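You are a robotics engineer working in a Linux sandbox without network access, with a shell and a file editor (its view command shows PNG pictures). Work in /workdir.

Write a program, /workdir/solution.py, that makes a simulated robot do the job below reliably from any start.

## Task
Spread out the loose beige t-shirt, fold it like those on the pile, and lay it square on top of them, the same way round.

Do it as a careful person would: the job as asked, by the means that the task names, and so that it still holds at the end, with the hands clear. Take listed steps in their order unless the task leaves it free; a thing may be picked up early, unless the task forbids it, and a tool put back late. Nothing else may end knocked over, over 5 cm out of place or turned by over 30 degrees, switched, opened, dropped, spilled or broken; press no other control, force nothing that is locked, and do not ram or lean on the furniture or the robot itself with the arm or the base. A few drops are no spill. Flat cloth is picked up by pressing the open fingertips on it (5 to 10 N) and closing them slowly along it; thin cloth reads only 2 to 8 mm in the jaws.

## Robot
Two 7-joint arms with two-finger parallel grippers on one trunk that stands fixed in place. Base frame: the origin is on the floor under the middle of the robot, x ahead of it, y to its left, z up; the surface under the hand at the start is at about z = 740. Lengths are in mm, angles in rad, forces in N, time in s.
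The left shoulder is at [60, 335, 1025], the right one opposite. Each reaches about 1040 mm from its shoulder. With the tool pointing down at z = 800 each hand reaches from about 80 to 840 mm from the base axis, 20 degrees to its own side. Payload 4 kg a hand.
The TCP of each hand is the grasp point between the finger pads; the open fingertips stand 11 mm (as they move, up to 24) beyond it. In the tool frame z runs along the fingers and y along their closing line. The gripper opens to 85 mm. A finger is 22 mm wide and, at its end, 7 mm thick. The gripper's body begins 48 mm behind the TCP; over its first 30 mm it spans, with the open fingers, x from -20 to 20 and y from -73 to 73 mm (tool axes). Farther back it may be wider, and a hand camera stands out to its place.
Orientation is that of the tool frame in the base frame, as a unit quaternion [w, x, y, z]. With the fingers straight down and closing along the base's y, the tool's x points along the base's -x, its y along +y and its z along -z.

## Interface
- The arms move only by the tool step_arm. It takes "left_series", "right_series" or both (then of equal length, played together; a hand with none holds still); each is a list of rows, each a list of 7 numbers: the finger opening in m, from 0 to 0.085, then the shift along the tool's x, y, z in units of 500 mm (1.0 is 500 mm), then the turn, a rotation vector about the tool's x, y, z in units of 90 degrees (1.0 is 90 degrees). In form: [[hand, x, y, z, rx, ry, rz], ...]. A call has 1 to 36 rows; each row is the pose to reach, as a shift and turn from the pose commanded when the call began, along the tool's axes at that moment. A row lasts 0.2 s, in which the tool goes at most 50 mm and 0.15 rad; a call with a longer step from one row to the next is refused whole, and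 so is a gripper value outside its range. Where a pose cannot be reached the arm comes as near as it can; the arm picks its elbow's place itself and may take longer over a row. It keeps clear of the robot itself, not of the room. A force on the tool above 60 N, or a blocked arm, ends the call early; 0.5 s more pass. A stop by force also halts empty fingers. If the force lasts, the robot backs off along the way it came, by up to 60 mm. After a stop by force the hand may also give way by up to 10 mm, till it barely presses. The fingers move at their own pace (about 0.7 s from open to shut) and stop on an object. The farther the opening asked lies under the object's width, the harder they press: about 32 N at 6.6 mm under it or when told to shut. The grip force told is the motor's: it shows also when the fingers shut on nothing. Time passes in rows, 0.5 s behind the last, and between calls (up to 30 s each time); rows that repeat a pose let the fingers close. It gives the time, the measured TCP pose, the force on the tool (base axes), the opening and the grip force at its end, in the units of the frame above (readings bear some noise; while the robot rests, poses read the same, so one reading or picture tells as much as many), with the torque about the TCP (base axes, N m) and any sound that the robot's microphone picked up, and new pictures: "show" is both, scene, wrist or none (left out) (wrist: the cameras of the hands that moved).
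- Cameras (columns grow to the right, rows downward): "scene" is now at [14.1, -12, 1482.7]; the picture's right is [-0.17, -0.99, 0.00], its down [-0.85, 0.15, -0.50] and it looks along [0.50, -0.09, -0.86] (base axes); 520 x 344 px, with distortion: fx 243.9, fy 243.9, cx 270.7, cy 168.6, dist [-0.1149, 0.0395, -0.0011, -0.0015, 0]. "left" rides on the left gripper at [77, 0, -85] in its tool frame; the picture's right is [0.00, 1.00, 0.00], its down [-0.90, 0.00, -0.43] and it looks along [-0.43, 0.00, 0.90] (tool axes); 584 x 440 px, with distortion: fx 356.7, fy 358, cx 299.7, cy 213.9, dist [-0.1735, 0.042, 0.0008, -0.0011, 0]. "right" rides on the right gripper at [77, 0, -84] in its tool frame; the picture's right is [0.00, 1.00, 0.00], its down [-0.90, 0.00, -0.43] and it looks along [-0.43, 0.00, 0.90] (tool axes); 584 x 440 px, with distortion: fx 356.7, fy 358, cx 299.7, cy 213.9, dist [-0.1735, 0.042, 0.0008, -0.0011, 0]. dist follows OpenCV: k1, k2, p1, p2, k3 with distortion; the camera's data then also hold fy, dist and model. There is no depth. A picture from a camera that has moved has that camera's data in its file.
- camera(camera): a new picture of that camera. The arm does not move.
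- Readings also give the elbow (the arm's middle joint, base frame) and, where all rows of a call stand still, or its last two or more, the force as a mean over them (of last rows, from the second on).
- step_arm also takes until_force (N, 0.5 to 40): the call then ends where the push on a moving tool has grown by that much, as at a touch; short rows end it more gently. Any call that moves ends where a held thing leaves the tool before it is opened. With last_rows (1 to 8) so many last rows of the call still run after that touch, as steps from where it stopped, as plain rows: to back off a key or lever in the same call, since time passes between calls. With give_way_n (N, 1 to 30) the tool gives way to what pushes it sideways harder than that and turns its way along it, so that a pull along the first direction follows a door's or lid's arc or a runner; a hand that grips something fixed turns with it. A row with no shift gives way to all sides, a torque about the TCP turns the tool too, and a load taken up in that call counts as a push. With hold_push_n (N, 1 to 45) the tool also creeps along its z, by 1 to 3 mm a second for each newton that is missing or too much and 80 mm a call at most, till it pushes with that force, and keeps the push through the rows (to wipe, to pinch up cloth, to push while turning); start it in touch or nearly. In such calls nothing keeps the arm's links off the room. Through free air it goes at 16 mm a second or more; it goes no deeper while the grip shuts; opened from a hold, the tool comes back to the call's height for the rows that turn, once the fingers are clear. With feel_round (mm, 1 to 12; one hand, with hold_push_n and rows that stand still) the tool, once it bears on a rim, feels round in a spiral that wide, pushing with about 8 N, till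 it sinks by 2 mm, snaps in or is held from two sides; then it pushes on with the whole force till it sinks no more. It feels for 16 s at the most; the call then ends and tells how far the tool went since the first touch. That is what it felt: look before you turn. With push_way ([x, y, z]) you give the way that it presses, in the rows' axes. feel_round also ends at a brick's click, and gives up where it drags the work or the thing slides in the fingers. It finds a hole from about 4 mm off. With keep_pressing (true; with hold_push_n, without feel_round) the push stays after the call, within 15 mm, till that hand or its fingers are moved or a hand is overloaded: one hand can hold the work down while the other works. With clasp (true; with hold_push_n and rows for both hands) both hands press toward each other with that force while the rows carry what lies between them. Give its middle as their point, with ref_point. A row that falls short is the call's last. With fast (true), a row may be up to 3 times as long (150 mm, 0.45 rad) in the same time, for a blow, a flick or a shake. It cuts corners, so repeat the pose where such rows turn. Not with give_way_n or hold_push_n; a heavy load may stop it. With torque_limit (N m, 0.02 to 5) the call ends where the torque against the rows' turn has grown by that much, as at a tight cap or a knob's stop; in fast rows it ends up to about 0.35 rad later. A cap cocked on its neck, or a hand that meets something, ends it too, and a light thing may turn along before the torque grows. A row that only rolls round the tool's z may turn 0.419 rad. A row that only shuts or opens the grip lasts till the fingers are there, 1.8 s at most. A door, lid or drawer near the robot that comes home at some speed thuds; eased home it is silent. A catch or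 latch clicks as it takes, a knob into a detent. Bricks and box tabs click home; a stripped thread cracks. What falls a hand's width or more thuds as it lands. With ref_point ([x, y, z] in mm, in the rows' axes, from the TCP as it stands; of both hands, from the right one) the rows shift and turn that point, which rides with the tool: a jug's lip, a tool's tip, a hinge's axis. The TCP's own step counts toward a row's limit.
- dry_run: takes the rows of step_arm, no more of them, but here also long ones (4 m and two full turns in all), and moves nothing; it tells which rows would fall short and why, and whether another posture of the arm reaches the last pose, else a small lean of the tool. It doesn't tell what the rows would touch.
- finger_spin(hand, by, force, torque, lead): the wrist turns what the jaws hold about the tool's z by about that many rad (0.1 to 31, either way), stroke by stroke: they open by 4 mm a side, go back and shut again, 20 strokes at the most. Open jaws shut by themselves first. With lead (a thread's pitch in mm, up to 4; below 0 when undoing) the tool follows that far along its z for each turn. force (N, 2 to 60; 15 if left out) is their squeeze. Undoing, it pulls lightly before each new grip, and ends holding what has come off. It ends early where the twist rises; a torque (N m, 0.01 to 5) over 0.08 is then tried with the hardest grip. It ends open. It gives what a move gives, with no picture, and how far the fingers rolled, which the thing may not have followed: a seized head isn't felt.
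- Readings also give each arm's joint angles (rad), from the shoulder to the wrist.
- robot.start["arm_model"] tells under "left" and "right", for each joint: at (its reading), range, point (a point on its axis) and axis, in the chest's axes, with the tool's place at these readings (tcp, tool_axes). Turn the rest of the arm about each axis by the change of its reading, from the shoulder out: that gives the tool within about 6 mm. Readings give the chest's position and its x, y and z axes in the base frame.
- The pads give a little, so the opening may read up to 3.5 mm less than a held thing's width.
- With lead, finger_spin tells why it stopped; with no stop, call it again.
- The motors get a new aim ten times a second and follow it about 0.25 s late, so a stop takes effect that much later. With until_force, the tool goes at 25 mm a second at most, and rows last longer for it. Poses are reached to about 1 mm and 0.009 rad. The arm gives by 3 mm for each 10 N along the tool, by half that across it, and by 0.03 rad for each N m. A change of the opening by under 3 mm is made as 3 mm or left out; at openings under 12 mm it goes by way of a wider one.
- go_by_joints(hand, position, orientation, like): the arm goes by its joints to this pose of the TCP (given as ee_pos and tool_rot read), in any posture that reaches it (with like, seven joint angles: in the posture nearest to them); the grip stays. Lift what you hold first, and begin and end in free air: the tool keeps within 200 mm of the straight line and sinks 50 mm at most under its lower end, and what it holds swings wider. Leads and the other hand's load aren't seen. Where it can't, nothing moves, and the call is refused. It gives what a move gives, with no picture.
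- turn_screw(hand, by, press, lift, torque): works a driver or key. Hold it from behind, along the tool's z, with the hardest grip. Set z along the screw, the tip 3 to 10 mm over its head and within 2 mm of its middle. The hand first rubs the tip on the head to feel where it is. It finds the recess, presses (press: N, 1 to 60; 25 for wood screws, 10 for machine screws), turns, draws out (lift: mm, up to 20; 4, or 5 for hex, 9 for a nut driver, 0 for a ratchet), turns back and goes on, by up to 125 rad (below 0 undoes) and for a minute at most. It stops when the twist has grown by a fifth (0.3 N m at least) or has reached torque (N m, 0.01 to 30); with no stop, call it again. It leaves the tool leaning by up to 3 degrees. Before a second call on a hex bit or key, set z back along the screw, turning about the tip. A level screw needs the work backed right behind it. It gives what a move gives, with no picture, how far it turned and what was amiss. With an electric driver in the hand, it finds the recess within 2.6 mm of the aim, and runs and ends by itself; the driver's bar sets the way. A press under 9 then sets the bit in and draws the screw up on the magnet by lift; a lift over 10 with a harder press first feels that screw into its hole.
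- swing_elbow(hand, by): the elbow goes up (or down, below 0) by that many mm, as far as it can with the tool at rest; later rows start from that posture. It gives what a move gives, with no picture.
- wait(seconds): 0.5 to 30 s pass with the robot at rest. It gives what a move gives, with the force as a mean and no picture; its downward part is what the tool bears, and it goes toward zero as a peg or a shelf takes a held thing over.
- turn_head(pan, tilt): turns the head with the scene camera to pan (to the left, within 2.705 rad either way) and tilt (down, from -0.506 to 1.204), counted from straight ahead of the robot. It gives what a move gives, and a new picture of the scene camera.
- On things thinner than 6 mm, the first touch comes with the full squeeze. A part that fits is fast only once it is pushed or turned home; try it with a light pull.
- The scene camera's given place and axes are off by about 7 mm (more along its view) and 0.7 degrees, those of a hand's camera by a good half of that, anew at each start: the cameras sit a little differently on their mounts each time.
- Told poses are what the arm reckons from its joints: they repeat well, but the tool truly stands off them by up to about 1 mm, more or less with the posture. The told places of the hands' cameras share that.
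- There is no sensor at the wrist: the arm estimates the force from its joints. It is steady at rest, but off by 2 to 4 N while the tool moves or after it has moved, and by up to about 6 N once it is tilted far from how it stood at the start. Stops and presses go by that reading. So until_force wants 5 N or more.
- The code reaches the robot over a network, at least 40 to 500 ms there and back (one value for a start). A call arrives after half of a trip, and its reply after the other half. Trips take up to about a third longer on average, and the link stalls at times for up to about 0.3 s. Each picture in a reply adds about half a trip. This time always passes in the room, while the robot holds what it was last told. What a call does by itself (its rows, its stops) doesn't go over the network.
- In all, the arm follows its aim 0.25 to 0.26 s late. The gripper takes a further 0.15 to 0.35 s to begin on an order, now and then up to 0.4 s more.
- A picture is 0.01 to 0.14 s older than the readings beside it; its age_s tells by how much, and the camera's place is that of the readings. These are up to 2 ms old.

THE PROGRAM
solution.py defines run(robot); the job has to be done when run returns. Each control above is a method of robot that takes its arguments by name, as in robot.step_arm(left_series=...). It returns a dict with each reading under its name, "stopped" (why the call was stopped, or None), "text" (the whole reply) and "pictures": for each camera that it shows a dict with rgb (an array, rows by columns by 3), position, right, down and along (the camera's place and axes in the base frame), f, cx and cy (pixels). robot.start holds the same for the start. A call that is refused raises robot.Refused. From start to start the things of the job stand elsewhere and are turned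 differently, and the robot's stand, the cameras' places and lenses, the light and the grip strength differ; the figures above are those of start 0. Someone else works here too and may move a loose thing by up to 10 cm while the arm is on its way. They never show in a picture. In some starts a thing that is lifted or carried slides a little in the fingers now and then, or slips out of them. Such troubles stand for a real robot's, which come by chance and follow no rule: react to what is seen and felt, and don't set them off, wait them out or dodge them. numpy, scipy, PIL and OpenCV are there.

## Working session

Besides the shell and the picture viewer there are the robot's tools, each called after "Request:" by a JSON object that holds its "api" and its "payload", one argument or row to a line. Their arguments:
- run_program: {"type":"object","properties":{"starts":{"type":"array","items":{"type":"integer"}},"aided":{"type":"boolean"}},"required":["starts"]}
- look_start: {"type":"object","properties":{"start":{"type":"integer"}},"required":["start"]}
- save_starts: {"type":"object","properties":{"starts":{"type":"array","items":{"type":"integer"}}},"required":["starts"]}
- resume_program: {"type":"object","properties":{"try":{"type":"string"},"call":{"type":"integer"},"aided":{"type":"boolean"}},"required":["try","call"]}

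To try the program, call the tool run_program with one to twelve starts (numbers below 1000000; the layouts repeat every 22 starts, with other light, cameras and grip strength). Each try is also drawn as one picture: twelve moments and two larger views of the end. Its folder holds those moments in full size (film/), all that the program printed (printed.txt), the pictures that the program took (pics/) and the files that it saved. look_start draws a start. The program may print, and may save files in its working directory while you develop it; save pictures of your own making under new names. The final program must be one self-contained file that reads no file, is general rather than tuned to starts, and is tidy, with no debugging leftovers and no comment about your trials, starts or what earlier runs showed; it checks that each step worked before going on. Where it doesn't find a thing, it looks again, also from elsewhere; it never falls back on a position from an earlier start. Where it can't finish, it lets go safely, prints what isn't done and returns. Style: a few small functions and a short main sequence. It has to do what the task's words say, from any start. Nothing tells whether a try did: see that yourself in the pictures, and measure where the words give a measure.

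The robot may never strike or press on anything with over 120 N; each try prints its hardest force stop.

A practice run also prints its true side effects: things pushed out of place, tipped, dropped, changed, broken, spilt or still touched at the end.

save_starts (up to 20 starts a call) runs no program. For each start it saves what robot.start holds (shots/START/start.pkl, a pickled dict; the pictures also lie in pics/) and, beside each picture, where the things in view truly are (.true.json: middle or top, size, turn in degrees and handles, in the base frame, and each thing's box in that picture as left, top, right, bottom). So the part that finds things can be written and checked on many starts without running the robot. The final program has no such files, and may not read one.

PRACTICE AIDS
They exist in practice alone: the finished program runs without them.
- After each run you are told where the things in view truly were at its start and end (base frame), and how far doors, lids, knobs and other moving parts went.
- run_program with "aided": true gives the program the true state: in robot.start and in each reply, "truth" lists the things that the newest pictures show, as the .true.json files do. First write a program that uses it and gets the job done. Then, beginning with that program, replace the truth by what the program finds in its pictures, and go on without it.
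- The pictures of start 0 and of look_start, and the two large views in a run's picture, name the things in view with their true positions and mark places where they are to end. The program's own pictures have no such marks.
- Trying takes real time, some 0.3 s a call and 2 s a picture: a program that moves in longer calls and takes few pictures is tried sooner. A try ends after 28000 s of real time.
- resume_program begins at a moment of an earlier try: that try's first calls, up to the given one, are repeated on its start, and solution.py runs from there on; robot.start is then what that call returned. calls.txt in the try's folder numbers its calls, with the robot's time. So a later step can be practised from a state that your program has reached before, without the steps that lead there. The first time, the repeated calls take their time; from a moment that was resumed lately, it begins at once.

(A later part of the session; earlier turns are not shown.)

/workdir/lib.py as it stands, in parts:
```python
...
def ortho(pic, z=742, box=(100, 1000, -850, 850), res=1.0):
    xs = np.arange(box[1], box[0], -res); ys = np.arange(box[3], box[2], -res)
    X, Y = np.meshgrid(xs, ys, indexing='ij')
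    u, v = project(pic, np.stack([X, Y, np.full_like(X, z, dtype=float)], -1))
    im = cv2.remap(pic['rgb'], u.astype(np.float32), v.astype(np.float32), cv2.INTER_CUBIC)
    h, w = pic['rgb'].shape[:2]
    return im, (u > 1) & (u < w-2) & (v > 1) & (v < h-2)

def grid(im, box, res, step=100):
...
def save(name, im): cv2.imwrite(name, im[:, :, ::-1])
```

View /workdir/pics/s.png

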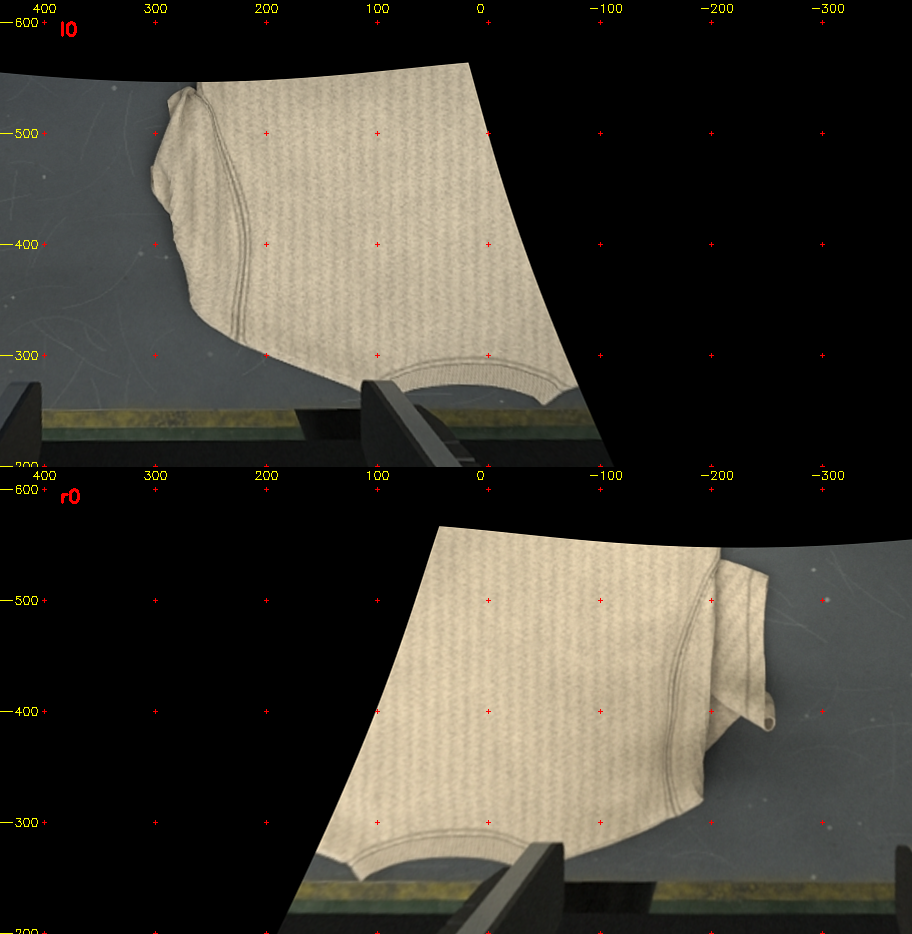

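```bash
cd /workdir && ls && cat lib.py && cat base.py
```

```text
base.py
e1.py
e2.py
e3.py
e4.py
e5.py
lib.py
mont.py
multi.py
pics
runs
sheet.py
shots
solution.py
start0
top.py
v1.py
import numpy as np, cv2, pickle, time
from scipy.spatial.transform import Rotation as Rot

def project(pic, P):
    d = np.asarray(P, float) - pic['position']
    z = d @ pic['along']
    zz = np.maximum(z, 1e-3)
    x, y = d @ pic['right'] / zz, d @ pic['down'] / zz
    k1, k2, p1, p2, k3 = pic.get('dist', [0]*5)
    r2 = x*x + y*y
    g = 1 + k1*r2 + k2*r2**2 + k3*r2**3
    u = pic['cx'] + pic['f']*(x*g + 2*p1*x*y + p2*(r2+2*x*x))
    v = pic['cy'] + pic.get('fy', pic['f'])*(y*g + p1*(r2+2*y*y) + 2*p2*x*y)
    bad = (z < 1) | (r2 > 3.0)
    return np.where(bad, -1e4, u), np.where(bad, -1e4, v)

def ortho(pic, z=742, box=(100, 1000, -850, 850), res=1.0):
    xs = np.arange(box[1], box[0], -res); ys = np.arange(box[3], box[2], -res)
    X, Y = np.meshgrid(xs, ys, indexing='ij')
    u, v = project(pic, np.stack([X, Y, np.full_like(X, z, dtype=float)], -1))
    im = cv2.remap(pic['rgb'], u.astype(np.float32), v.astype(np.float32), cv2.INTER_CUBIC)
    h, w = pic['rgb'].shape[:2]
    return im, (u > 1) & (u < w-2) & (v > 1) & (v < h-2)

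def grid(im, box, res, step=100):
    im = np.ascontiguousarray(im)
    for x in range(int(np.ceil(box[0]/step))*step, int(box[1]), step):
        r = int((box[1]-x)/res); cv2.line(im, (0, r), (12, r), (255, 255, 0)); cv2.putText(im, str(x), (14, r+4), 0, .4, (255, 255, 0))
        for y in range(int(np.ceil(box[2]/step))*step, int(box[3]), step):
            c = int((box[3]-y)/res); cv2.drawMarker(im, (c, r), (255, 0, 0), cv2.MARKER_CROSS, 5)
    for y in range(int(np.ceil(box[2]/step))*step, int(box[3]), step):
        c = int((box[3]-y)/res); cv2.putText(im, str(y), (c-12, 12), 0, .4, (255, 255, 0))
    return im
def save(name, im): cv2.imwrite(name, im[:, :, ::-1])
import numpy as np, pickle, time, cv2
from scipy.spatial.transform import Rotation as Rot, Slerp
LOG=open('log.txt','w')
HANDS=('left','right')
DOWN = Rot.from_quat([0,1,0,0])
def rq(q): return Rot.from_quat([q[1],q[2],q[3],q[0]])
def wq(r): q=r.as_quat(); return [float(q[3]),*map(float,q[:3])]
def ori(yaw=180,lean=0,toward=0):
    """yaw 180: camera on far side. lean: fingers point toward azimuth `toward`."""
    a=np.radians(toward); ax=np.array([np.sin(a),-np.cos(a),0])
    return Rot.from_rotvec(ax*np.radians(lean))*Rot.from_euler('z',yaw,degrees=True)*DOWN
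class Arms:
    def __init__(s,robot):
        s.r=robot; s.o=robot.start; s.gap={h:(0.085 if s.o[h+'_finger_gap']>80 else 0.0 if s.o[h+'_finger_gap']<14 else s.o[h+'_finger_gap']/1000) for h in HANDS}; s.n=0; s.log=[]
    def pos(s,h): return np.array(s.o[h+'_ee_pos'],float)
    def rot(s,h): return rq(s.o[h+'_tool_rot'])
    def note(s,o,t0,tag=''):
        s.o=o; s.n+=1
        keep=[l for l in o['text'].split('\n') if not any(k in l for k in('mean force','stopped in','_pos','_rot','_force:','_moment','_gap','angles','elbow:','chest','head pan','allow','t: '))]
        print(f"[{s.n}] {tag} t={o['t']} real={time.time()-t0:.0f}",*[f"{h[0]}:{np.round(s.pos(h)).astype(int).tolist()} F{o[h+'_force']} g{o[h+'_finger_gap']}" for h in HANDS],o['stopped'] or '',*keep,flush=True,file=LOG)
        s.log.append({k:o.get(k) for k in('t','pictures','truth')}|{'tag':tag})
        return o
    def rows(s,h,poses,gaps):
        p0,q0=s.pos(h),s.rot(h)
        return [[float(g),*map(float,q0.inv().apply(np.array(p)-p0)/500),*map(float,(q0.inv()*q).as_rotvec()/(np.pi/2))] for (p,q),g in zip(poses,gaps)]
    def path(s,W,step=45,turn=0.13,gap=None,tag='',show='none',hold=0,**kw):
        """W: hand -> list of (pos, rot) waypoints, equal in number."""
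        cur={h:(s.pos(h),s.rot(h)) for h in W}; out={h:[] for h in W}
        for k in range(len(next(iter(W.values())))):
            nx={h:(np.array(W[h][k][0],float),W[h][k][1] if W[h][k][1] is not None else cur[h][1]) for h in W}
            n=int(np.ceil(max(1,*[max(np.linalg.norm(nx[h][0]-cur[h][0])/step,(cur[h][1].inv()*nx[h][1]).magnitude()/turn) for h in W])))
            for h in W:
                rv=(cur[h][1].inv()*nx[h][1]).as_rotvec()
                out[h]+=[(cur[h][0]+(nx[h][0]-cur[h][0])*i/n,cur[h][1]*Rot.from_rotvec(rv*i/n)) for i in range(1,n+1)]
            cur=nx
        for h in W: out[h]+=[out[h][-1]]*hold
        n=len(next(iter(out.values())))
        if gap is not None:
            for h in W: s.gap[h]=gap
        i=0
        while i<n:
            j=min(n,i+36)
            for h in W:
                m=[k for k in range(i+1,j) if (s.rot(h).inv()*out[h][k][1]).magnitude()>2.8]
                if m: j=m[0]
            t0=time.time()
            o=s.r.step_arm(show=show if j==n else 'none',**{h+'_series':s.rows(h,out[h][i:j],[s.gap[h]]*(j-i)) for h in W},**kw)
            s.note(o,t0,tag); i=j
            if o['stopped']: break
        return o
    def go(s,T,**kw): return s.path({h:[T[h] if isinstance(T[h],tuple) else (T[h],None)] for h in T},**kw)
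    def by(s,D,**kw): return s.go({h:(s.pos(h)+D[h],None) for h in D},**kw)
    def grip(s,hands,gaps,tag='grip',show='none',**kw):
        t0=time.time()
        o=s.r.step_arm(show=show,**{h+'_series':[[float(g),0,0,0,0,0,0] for g in gaps] for h in hands},**kw)
        for h in hands: s.gap[h]=gaps[-1]
        return s.note(o,t0,tag)
    def joints(s,h,p,q,like):
        t0=time.time(); o=s.r.go_by_joints(hand=h,position=list(map(float,p)),orientation=wq(q),like=like); s.note(o,t0,'joints'); print(o[h+'_joint angles'],file=LOG)
    def head(s,pan,tilt,tag='head'):
        t0=time.time(); return s.note(s.r.turn_head(pan=pan,tilt=tilt),t0,tag)
    def cam(s,c='scene',tag='cam'):
        t0=time.time(); o=s.r.camera(camera=c); s.log.append({k:o.get(k) for k in('t','pictures','truth')}|{'tag':tag}); s.n+=1
        for t in o.get('truth') or []:
            if 'own_corners' in t: print('   truth',t['own_corners'],t['neck'],t['lies_open'],t['top_z'],t['corners'],file=LOG)
        return o
    def dump(s): pickle.dump(s.log,open('log.pkl','wb'))
    def hover(s,T,gap,z=743,**kw):
        s.go({h:(tcp_for(p,q,gap,z)+[0,0,40],q) for h,(p,q) in T.items()},gap=gap,tag='over',**kw)
    def pinch(s,T,gap=0.05,push=7,show='none',z=743):
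        s.go({h:(tcp_for(p,q,gap,z)+[0,0,4],q) for h,(p,q) in T.items()},step=13,gap=gap,tag='down')
        ways={h:s.rot(h).inv().apply([0,0,-1]) for h in T}; H=list(T)
        same=len(H)==2 and np.linalg.norm(ways[H[0]]-ways[H[1]])<0.1 and not isinstance(push,dict)
        for G in ([H] if same else [[h] for h in H]):
            f=push[G[0]] if isinstance(push,dict) else push
            bias=np.mean([s.o[h+'_force'][2] for h in G])
            s.grip(G,[gap]*6+[0],hold_push_n=float(max(1,f+bias)),push_way=[float(v) for v in ways[G[0]]],tag='pinch',show=show)
def thing(o,name='beige t-shirt'): return [t for t in o['truth'] if t['name']==name][0]
def unit(v): return np.array(v,float)/np.linalg.norm(v)

CENTRES=[[467, -50], [452, 79], [466, 31], [502, 20], [511, 1], [422, 51], [465, 42], [485, 54], [439, 9], [461, 156], [464, 48], [466, -101], [475, 16], [508, -30], [476, -42], [480, 132], [432, 19], [500, 26], [490, -95], [446, 62], [491, -41], [448, 27]]
def layout(robot): return int(np.argmin(np.linalg.norm(np.array(CENTRES)-thing(robot.start)['centre'][:2],axis=1)))
def az(v): return np.degrees(np.arctan2(v[1],v[0]))
def dirv(a): return np.array([np.cos(np.radians(a)),np.sin(np.radians(a))])
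def tcp_for(p,q,gap,z=743):
    tip=24-13*(gap/0.085)**2; R=q.as_matrix(); x=R[:,0]*np.sign(-R[2,0]) if abs(R[2,0])>0.05 else np.zeros(3)
    c=R[:,2]*tip+x*11
    return np.array([p[0]-c[0]*0.5,p[1]-c[1]*0.5,z-c[2]])
```

```bash
cd /workdir && cat e4.py && cat e5.py && cat top.py sheet.py multi.py && ls runs
```

```text
def run(robot):
    a=Arms(robot)
    try:
        t=thing(robot.start); k=layout(robot); pv,lv=k%4,k//4
        pile={0:(469,-594),1:(419,-444),2:(419,-494),3:(469,-494),9:(419,-394),11:(469,-594)}.get(k,(419,-494))
        xe=pile[0]-229; yc=max(30,pile[1]+143+400)
        a.joints('left',[450,300,950],ori(180),[0,0.6,0,1.4,0,1.1,0])
        a.joints('right',[450,-300,950],ori(180),[0,0.6,0,1.4,0,1.1,0])
        a.head(0,1.0)
        L,R=np.array(t['own_corners'])[:2,:2]; e=unit(L-R); n=np.array([e[1],-e[0]]); yaw=az(n); q=ori(180+yaw)
        TL=[(L-e*32-n*18,q),(L-e*6-n*36,ori(90+yaw)),(L-e*38-n*18,q),(L-e*32-n*18,q)][pv]
        T={'left':TL,'right':(R+e*30-n*18,q)}
        a.hover(T,0.05); a.pinch(T,push={'left':[3,4,5,3][pv],'right':7},z=745)
        if pv==3:
            a.path({h:[(a.pos(h)+[0,0,30],None),(a.pos(h)+[*(e*70),30],None),(a.pos(h)+[*(e*70),0],None)] for h in HANDS},step=30,tag='shift')
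            a.grip(['left'],[0.05],show='wrist'); a.pinch({'left':(a.pos('left')[:2],q)})
        w=np.linalg.norm(a.pos('left')-a.pos('right'))/2-6
        c=(a.pos('left')+a.pos('right'))/2
        def both(x,y,z,yw,lean,toe=0):
            d=np.array([-np.sin(np.radians(yw)),np.cos(np.radians(yw)),0])*w
            return {'left':(np.array([x,y,z])+d,ori(180+yw-toe-(90 if pv==1 else 0),lean,yw-toe)),'right':(np.array([x,y,z])-d,ori(180+yw+toe,lean,yw+toe))}
        def follow(L,**kw):
            B=[both(*l) for l in L]; return a.path({h:[b[h] for b in B] for h in HANDS},**kw)
        follow([(c[0]-10,c[1],830,yaw,0),(540,(c[1]+yc)/2,1050,yaw/2,25,10)],show='wrist',tag='lift')
        if lv==0:
            follow([(420,yc,1380,0,60,35),(xe+10,yc,1480,0,75,40)],show='scene',tag='hang',hold=3)
            follow([(xe+40,yc,1390,0,70,40),(xe+350,yc,1070,0,50,20),(xe+670,yc,775,0,38,0)],tag='lay')
        elif lv==1:
            follow([(420,yc,1350,0,60,35),(xe-50,yc,1420,0,75,45)],show='scene',tag='hang',hold=3)
            follow([(xe+30,yc,1300,0,70,40),(xe+350,yc,950,0,50,20),(xe+670,yc,810,0,38,0),(xe+670,yc,775,0,38,0)],tag='lay')
        else:
            follow([(420,yc,1380,0,60,35),(xe-20,yc,1480,0,75,45),(xe-20,yc,1250,0,65,45)],show='scene',tag='hang',hold=3)
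            follow([(xe+150,yc,1000,0,50,35),(xe+350,yc,850,0,40,20),(xe+670,yc,810,0,38,0),(xe+670,yc,775,0,38,0)],tag='lay')
        a.grip(HANDS,[0.05])
        a.path({h:[(a.pos(h)+[-10,0,60],None),(np.array([600,450*(1 if h=='left' else -1),1100]),ori(180))] for h in HANDS},tag='away')
        a.cam()
    finally: a.dump()
def run(robot):
    a=Arms(robot)
    try:
        a.go({'left':([430,270,980],ori(180)),'right':([430,-220,980],ori(180))},gap=0.085,show='both')
        W=0.05
        T={'left':([400,285],ori(270)),'right':([410,-250],ori(90))}
    finally: a.dump()
# top.py RUNDIR idx-list cam box res  -> ortho sheets from log.pkl
import sys,glob
from lib import *
run=sys.argv[1] if not sys.argv[1].isdigit() else sorted(glob.glob(f'runs/{int(sys.argv[1]):03d}_*'))[0]
L=[l for l in pickle.load(open(run+'/log.pkl','rb')) if l['pictures']]
box=tuple(int(v) for v in sys.argv[3].split(',')); res=float(sys.argv[4]); cols=int(sys.argv[5]) if len(sys.argv)>5 else 2; z=float(sys.argv[6]) if len(sys.argv)>6 else 745
ims=[]
for it in sys.argv[2].split(','):
    cam={'s':'scene','l':'left','r':'right'}[it[0]]; P=[l for l in L if cam in l['pictures']]; l=P[int(it[1:])]
    im=grid(ortho(l['pictures'][cam],z,box,res)[0],box,res); cv2.putText(im,f"{it} {l['tag']}",(60,35),0,.6,(255,0,0),2); ims.append(im)
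while len(ims)%cols: ims.append(np.zeros_like(ims[0]))
save('pics/s.png',np.vstack([np.hstack(ims[i:i+cols]) for i in range(0,len(ims),cols)]))
import sys,glob,cv2,numpy as np,os
run=sorted(glob.glob(f'runs/{int(sys.argv[1]):03d}_*'))[0] if sys.argv[1].isdigit() else sys.argv[1]
pat=sys.argv[2].split(',') if len(sys.argv)>2 else ['']
cols=int(sys.argv[3]) if len(sys.argv)>3 else 3
fs=[f for f in sorted(glob.glob(run+'/pics/*.png')) if not os.path.basename(f).startswith('000') and any(p in os.path.basename(f) for p in pat)]
ims=[]
for f in fs:
    im=cv2.imread(f); im=cv2.resize(im,(520,int(520*im.shape[0]/im.shape[1]))); c=np.zeros((392,520,3),np.uint8); c[:im.shape[0]]=im[:392]
    cv2.putText(c,os.path.basename(f)[:-4],(5,20),0,.6,(0,0,255),2); ims.append(c)
if all('scene' in f for f in fs): ims=[i[:344] for i in ims]
while len(ims)%cols: ims.append(np.zeros_like(ims[0]))
cv2.imwrite('pics/s.png',np.vstack([np.hstack(ims[i:i+cols]) for i in range(0,len(ims),cols)]))
import sys,glob,cv2,numpy as np,os,re
# multi.py RUN cam idx(list, python index among that cam's pics) cols width [crop x0,y0,x1,y1]
runs=sorted(glob.glob(f'runs/{int(sys.argv[1]):03d}_*'),key=lambda s:int(re.findall(r'\d+',s)[-1]))
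cam=sys.argv[2]; idx=[int(i) for i in sys.argv[3].split(',')]; cols=int(sys.argv[4]); W=int(sys.argv[5])
crop=[int(v) for v in sys.argv[6].split(',')] if len(sys.argv)>6 else None
ims=[]
for r in runs:
    fs=sorted(glob.glob(r+f'/pics/*_{cam}.png'))
    for i in idx:
        try: f=fs[i]
        except IndexError: f=fs[-1]
        im=cv2.imread(f)
        if crop: im=im[crop[1]:crop[3],crop[0]:crop[2]]
        im=cv2.resize(im,(W,int(W*im.shape[0]/im.shape[1])),interpolation=cv2.INTER_AREA if W<im.shape[1] else cv2.INTER_CUBIC)
        cv2.putText(im,r.split('start')[-1]+':'+os.path.basename(f)[:3],(5,18),0,.55,(0,0,255),2); ims.append(im)
while len(ims)%cols: ims.append(np.zeros_like(ims[0]))
cv2.imwrite('pics/s.png',np.vstack([np.hstack(ims[i:i+cols]) for i in range(0,len(ims),cols)]))
002_start1
004_start0
005_start0
006_start0
006_start1
006_start2
007_start0
007_start1
007_start10
007_start11
007_start2
007_start3
007_start4
007_start5
007_start6
007_start7
007_start8
007_start9
008_start0
008_start1
008_start10
008_start11
008_start2
008_start3
008_start4
008_start5
008_start6
008_start7
008_start8
008_start9
009_start0
```

View /workdir/start0/pics/000_scene.png

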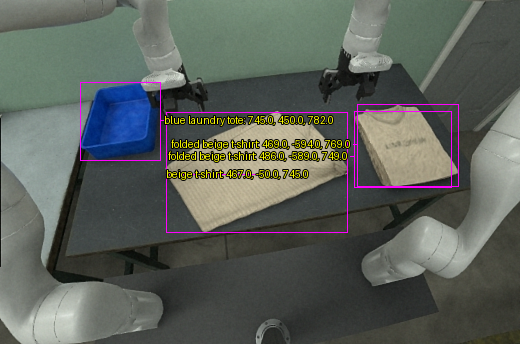

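```bash
cd /workdir && ls runs/009_start0 runs/009_start0/pics runs/008_start0 && cat runs/008_start0/calls.txt | cut -c1-200 && python top.py 8 s-1 150,1000,-850,650 1.4 1 && cp pics/s.png pics/s1.png; python -c "
import json;print(json.dumps(json.load(open('shots/0/pics/000_scene.true.json'))))"
```

```text
runs/008_start0:
calls.txt
film
film.png
log.pkl
log.txt
pics
printed.txt
solution.py

runs/009_start0:
calls.txt
film
film.png
log.pkl
log.txt
pics
printed.txt
solution.py

runs/009_start0/pics:
021_scene.json
021_scene.png
022_left.json
022_left.png
022_right.json
022_right.png
022_scene.json
022_scene.png
1 8.8 s go_by_joints
2 17.1 s go_by_joints
3 18.4 s turn_head
4 21.6 s step_arm
5 23.7 s step_arm
6 30.7 s step_arm
7 34.0 s step_arm
8 36.3 s step_arm
9 40.7 s step_arm
10 46.7 s step_arm
11 48.2 s step_arm
12 52.3 s step_arm
13 52.6 s camera
{"time_s": 0.0, "things": [{"name": "beige t-shirt", "centre": [467.0, -50.0, 745.0], "corners": [[258.0, 163.0, 753.0], [379.0, -339.0, 759.0], [712.0, -157.0, 742.0], [511.0, 290.0, 742.0]], "top_z": 774.0, "own_corners": [[486.0, 284.0, 748.0], [712.0, -157.0, 742.0], [431.0, -213.0, 752.0], [531.0, 272.0, 741.0]], "lies_open": 0.54, "neck": [656.0, -93.0, 742.0], "box": [166, 112, 347, 232]}, {"name": "folded beige t-shirt", "centre": [469.0, -594.0, 769.0], "size": [286.0, 372.0, 20.0], "yaw": -89.0, "tilt": 0, "foot_top_z": [760.0, 779.0], "box": [357, 104, 458, 186]}, {"name": "folded beige t-shirt", "centre": [486.0, -589.0, 749.0], "size": [286.0, 372.0, 20.0], "yaw": -91.0, "tilt": 0, "foot_top_z": [736.0, 762.0], "box": [354, 111, 451, 187]}, {"name": "blue laundry tote", "centre": [745.0, 450.0, 782.0], "size": [300.0, 230.0, 85.0], "yaw": 0.0, "tilt": 0, "foot_top_z": [740.0, 825.0], "box": [80, 82, 160, 160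]}]}
```

View /workdir/pics/s1.png

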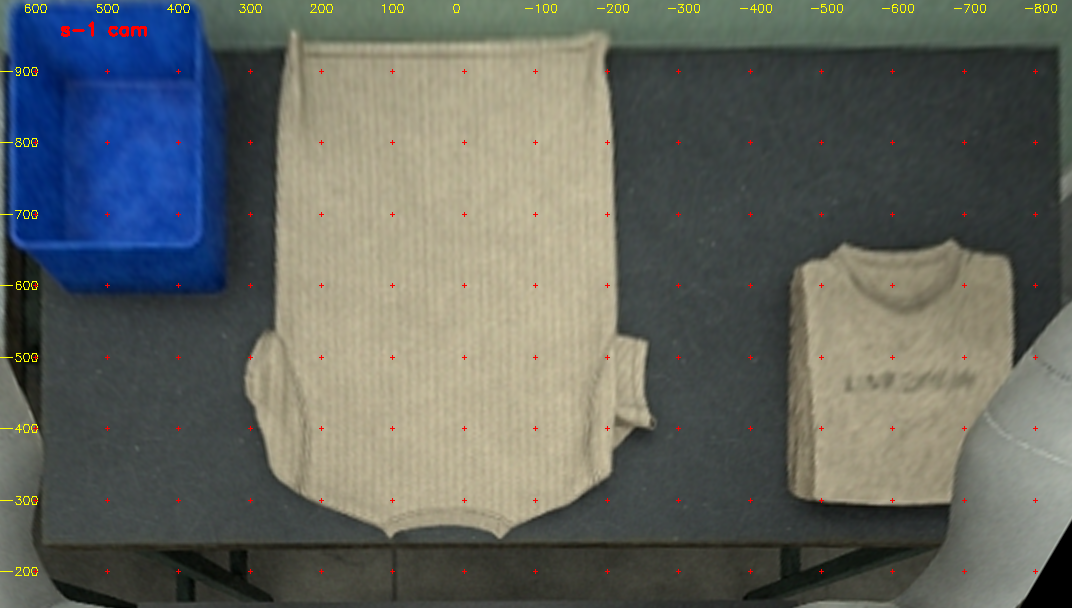

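```bash
cd /workdir && python sheet.py 9 022_left,022_right 2; cat runs/009_start0/log.txt; cat runs/008_start0/log.txt | cut -c1-260
```

```text
[1]  t=54.8 real=4 l:[429, 271, 980] F[1.4, 1.4, 0.9] g85.1 r:[431, -219, 980] F[-1.0, -1.8, -1.0] g85.1 
[1] joints t=8.8 real=7 l:[450, 300, 950] F[1.0, -1.3, 0.2] g85.1 r:[465, -282, 1026] F[0.0, -1.8, -0.9] g85.1 
[-0.187, 0.326, -0.339, 1.819, 0.124, 1.018, -0.197]
[2] joints t=17.1 real=6 l:[450, 300, 950] F[0.9, 0.2, -0.7] g85.1 r:[450, -300, 950] F[-0.2, 0.2, -1.8] g85.1 
[-0.204, 0.33, -0.363, 1.815, 0.134, 1.023, -0.211]
[3] head t=18.4 real=2 l:[450, 300, 950] F[0.8, 0.2, -0.6] g85.1 r:[450, -300, 950] F[-0.2, 0.2, -1.9] g85.1 
[4] over t=21.6 real=3 l:[485, 248, 803] F[0.8, 1.0, 0.9] g50.3 r:[683, -139, 805] F[-1.3, -0.3, -1.3] g50.3 
[5] down t=23.7 real=9 l:[485, 247, 769] F[1.6, 0.3, 1.6] g50.3 r:[682, -138, 767] F[-0.6, -0.7, 0.5] g50.0 
[6] pinch t=30.7 real=92 l:[485, 247, 768] F[1.2, -0.7, 4.2] g5.2 r:[682, -138, 767] F[-1.2, -0.5, 0.3] g50.3 
[7] pinch t=34.0 real=66 l:[486, 246, 769] F[1.0, -0.2, 0.6] g5.2 r:[681, -132, 766] F[-2.0, 1.0, 1.2] g3.7 stopped in row 7 (right hand): the held thing left the tool; the commanded pose is now the measured one
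[8] lift t=36.3 real=42 l:[492, 245, 1049] F[-0.6, 1.0, -2.2] g4.8 r:[588, -157, 1048] F[0.8, -0.9, -1.2] g3.7 
[9] hang t=40.7 real=71 l:[251, 237, 1480] F[0.7, 1.6, -0.9] g4.4 r:[249, -176, 1479] F[1.6, -0.1, -2.8] g3.3 
[10] lay t=46.7 real=76 l:[911, 233, 777] F[-0.3, -0.1, -0.2] g4.4 r:[910, -175, 775] F[-0.5, -0.9, -1.1] g3.3 
[11] grip t=48.2 real=18 l:[911, 234, 776] F[-0.5, -0.3, 0.1] g50.3 r:[910, -175, 775] F[2.4, -1.2, -1.6] g49.6 
[12] away t=52.3 real=4 l:[601, 450, 1100] F[0.2, -0.1, 0.6] g50.3 r:[601, -451, 1100] F[1.2, 0.1, -2.1] g49.6 
   truth [[947.0, 250.0, 742.0], [941.0, -205.0, 746.0], [414.0, -253.0, 746.0], [438.0, 246.0, 741.0]] [270.0, 30.0, 742.0] 0.91 776.0 [[337.0, 266.0, 745.0], [333.0, -196.0, 763.0], [941.0, -205.0, 746.0], [947.0, 250.0, 742.0]]
```

View /workdir/pics/s.png

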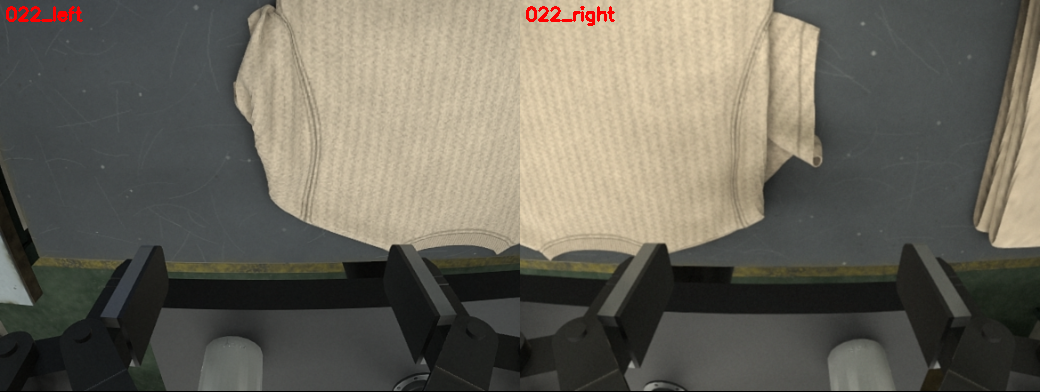

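```bash
cd /workdir && python top.py 8 s0 200,800,-500,400 0.9 1 && cp pics/s.png pics/s1.png; python - <<'E'
from lib import *
s=pickle.load(open('shots/0/start.pkl','rb'))
ims=[grid(ortho(s['pictures'][c],745,(250,800,-450,350),0.8)[0],(250,800,-450,350),0.8,50) for c in('left','right')]
save('pics/s.png',np.vstack(ims))
E
```

```text
(no output)
```

View /workdir/pics/s1.png

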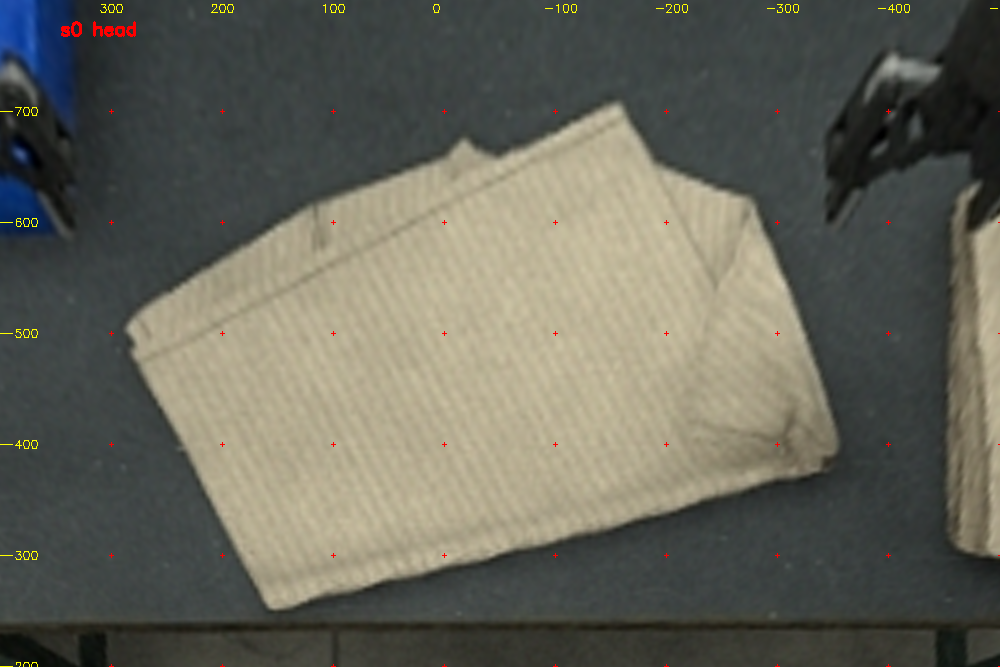

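View /workdir/pics/s.png

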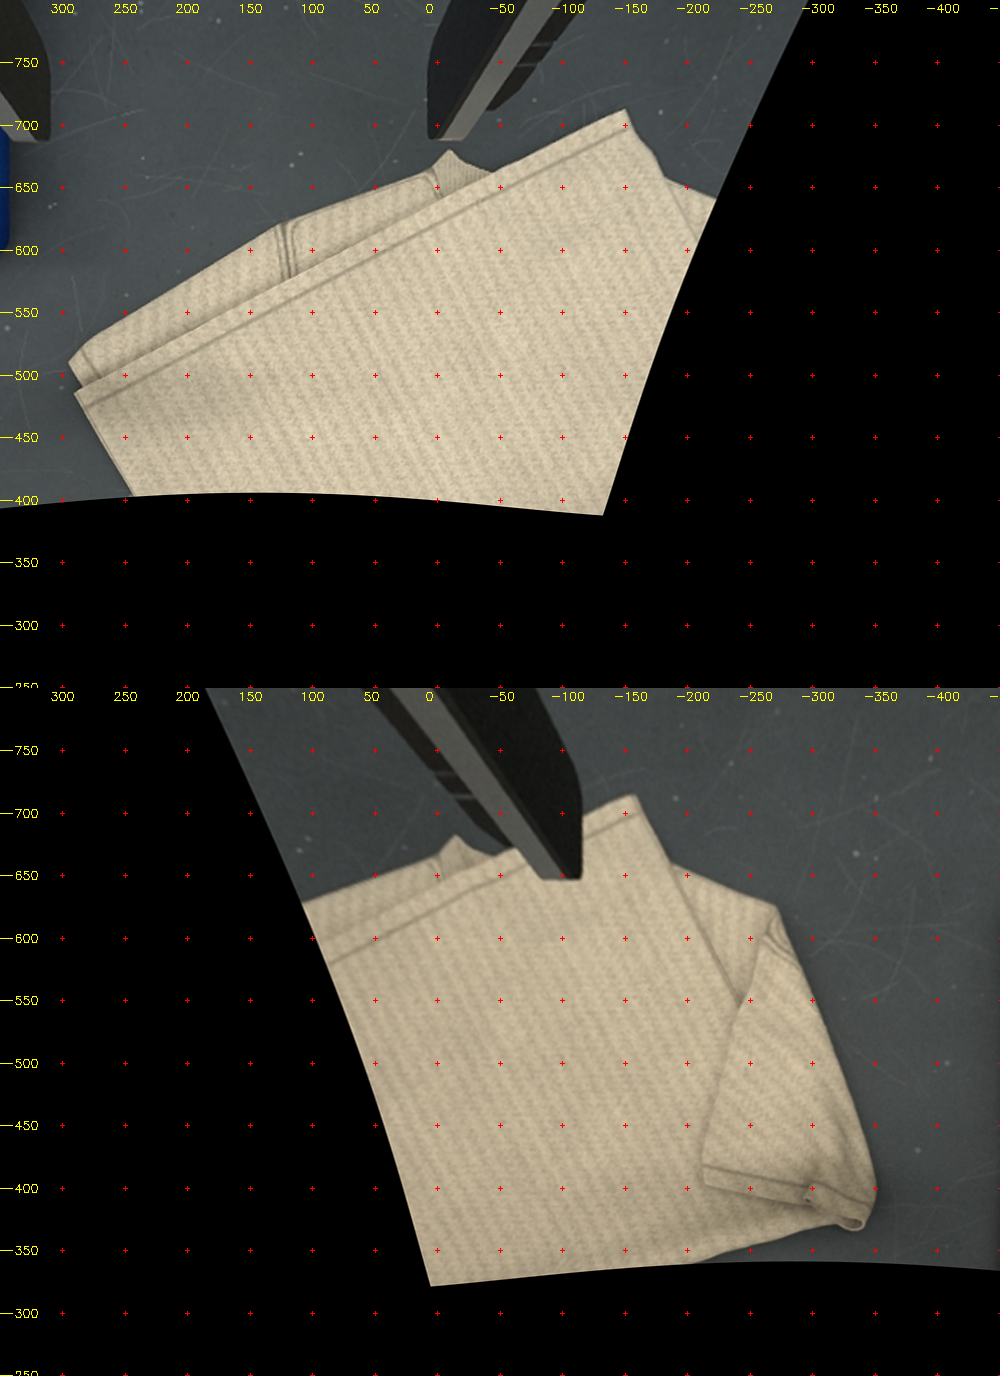

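```bash
cd /workdir && python - <<'E'
import json,numpy as np
def pts(k):
    T=json.load(open(f'shots/{k}/pics/000_scene.true.json'))['things']
    s=[t for t in T if 'own_corners' in t][0]; p=[t for t in T if t['name'].startswith('folded')]
    p=max(p,key=lambda t:t['centre'][2])
    return np.array([c[:2] for c in s['own_corners']]+[s['neck'][:2]]),p
P0,_=pts(0)
for k in range(22):
    P,p=pts(k); A=P0-P0.mean(0);B=P-P.mean(0)
    a=np.arctan2((A[:,0]*B[:,1]-A[:,1]*B[:,0]).sum(),(A*B).sum()); R=np.array([[np.cos(a),-np.sin(a)],[np.sin(a),np.cos(a)]])
    f=lambda q:(np.array(q)-P0.mean(0))@R.T+P.mean(0)
    print(k,'rot %.1f'%np.degrees(a),'res %.1f'%np.abs(A@R.T-B).max(),'neck',P[4],'pile',p['centre'][:2],p['yaw'],'xe',p['centre'][0]-229,'foldL',f([258,163]).round(),'Rtip flat',f([505,-478]).round(),'L',P[0])
E
python - <<'E'
import cv2
im=cv2.imread('/workdir/runs/008_start0/film.png'); print(im.shape)
E
ls runs/008_start0/film
```

```text
0 rot 0.0 res 0.0 neck [656. -93.] pile [469.0, -594.0] -89.0 xe 240.0 foldL [258. 163.] Rtip flat [ 505. -478.] L [486. 284.]
1 rot 2.5 res 0.9 neck [643.  45.] pile [419.0, -444.0] -89.0 xe 190.0 foldL [234. 283.] Rtip flat [ 509. -347.] L [456. 414.]
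2 rot 6.8 res 0.4 neck [658.  11.] pile [419.0, -494.0] -89.0 xe 190.0 foldL [233. 218.] Rtip flat [ 554. -389.] L [445. 365.]
3 rot -0.2 res 0.5 neck [691. -23.] pile [469.0, -494.0] -89.0 xe 240.0 foldL [294. 234.] Rtip flat [ 539. -408.] L [522. 354.]
4 rot 1.1 res 0.7 neck [701. -38.] pile [419.0, -494.0] -89.0 xe 190.0 foldL [299. 210.] Rtip flat [ 557. -426.] L [524. 335.]
(1000, 1280, 3)
00_0s.png
01_9s.png
02_17s.png
03_18s.png
04_24s.png
05_31s.png
06_36s.png
07_41s.png
08_47s.png
09_52s.png
10_53s.png
11_53s.pngTraceback (most recent call last):
  File "<stdin>", line 9, in <module>
  File "<stdin>", line 5, in pts
ValueError: max() iterable argument is empty
```

View /workdir/runs/008_start0/film.png

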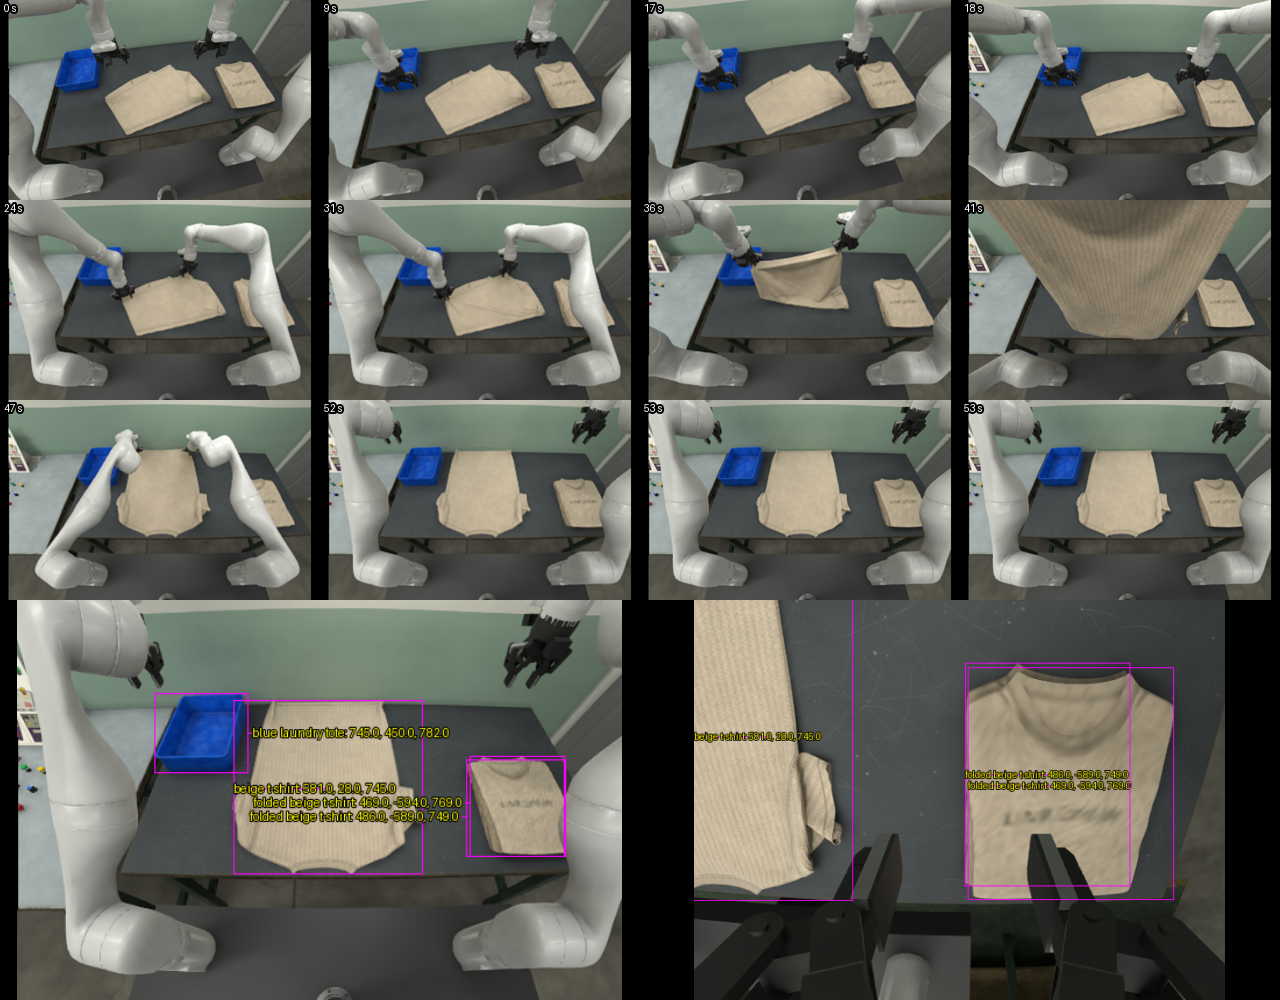

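```bash
cd /workdir && cat > lay.py <<'E'
import json,glob,numpy as np
def things(k):
    T={}
    for f in glob.glob(f'shots/{k}/pics/000_*.true.json'):
        for t in json.load(open(f))['things']: T[(t['name'],t['centre'][2] if 'fold' in t['name'] else 0)]=t
    return list(T.values())
def pts(k):
    T=things(k)
    s=[t for t in T if 'own_corners' in t][0]; p=[t for t in T if t['name'].startswith('folded')]
    if p: p=max(p,key=lambda t:t['centre'][2])['centre'][:2]
    else: p=list(np.array([t for t in T if 'tote' in t['name']][0]['centre'][:2])-[276,1044])
    return np.array([c[:2] for c in s['own_corners']]+[s['neck'][:2]]),p
if __name__=='__main__':
  P0,_=pts(0); out=[]
  for k in range(22):
    P,p=pts(k); A=P0-P0.mean(0);B=P-P.mean(0)
    a=np.arctan2((A[:,0]*B[:,1]-A[:,1]*B[:,0]).sum(),(A*B).sum()); R=np.array([[np.cos(a),-np.sin(a)],[np.sin(a),np.cos(a)]])
    f=lambda q:(np.array(q)-P0.mean(0))@R.T+P.mean(0)
    print(k,'rot %.1f'%np.degrees(a),'res %.1f'%np.abs(A@R.T-B).max(),'neck',P[4],'pile',np.array(p),'xe',p[0]-229,'foldL',f([258,163]).round(),'Rtip',f([505,-478]).round(),'L',P[0]); out.append([int(v) for v in p])
  print(out)
E
python lay.py
```

```text
0 rot 0.0 res 0.0 neck [656. -93.] pile [ 469. -594.] xe 240.0 foldL [258. 163.] Rtip [ 505. -478.] L [486. 284.]
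1 rot 2.5 res 0.9 neck [643.  45.] pile [ 419. -444.] xe 190.0 foldL [234. 283.] Rtip [ 509. -347.] L [456. 414.]
2 rot 6.8 res 0.4 neck [658.  11.] pile [ 419. -494.] xe 190.0 foldL [233. 218.] Rtip [ 554. -389.] L [445. 365.]
3 rot -0.2 res 0.5 neck [691. -23.] pile [ 469. -494.] xe 240.0 foldL [294. 234.] Rtip [ 539. -408.] L [522. 354.]
4 rot 1.1 res 0.7 neck [701. -38.] pile [ 419. -494.] xe 190.0 foldL [299. 210.] Rtip [ 557. -426.] L [524. 335.]Traceback (most recent call last):
  File "/workdir/lay.py", line 16, in <module>
    P,p=pts(k); A=P0-P0.mean(0);B=P-P.mean(0)
        ~~~^^^
  File "/workdir/lay.py", line 11, in pts
    else: p=list(np.array([t for t in T if 'tote' in t['name']][0]['centre'][:2])-[276,1044])
                          ~~~~~~~~~~~~~~~~~~~~~~~~~~~~~~~~~~~~~^^^
IndexError: list index out of range
```

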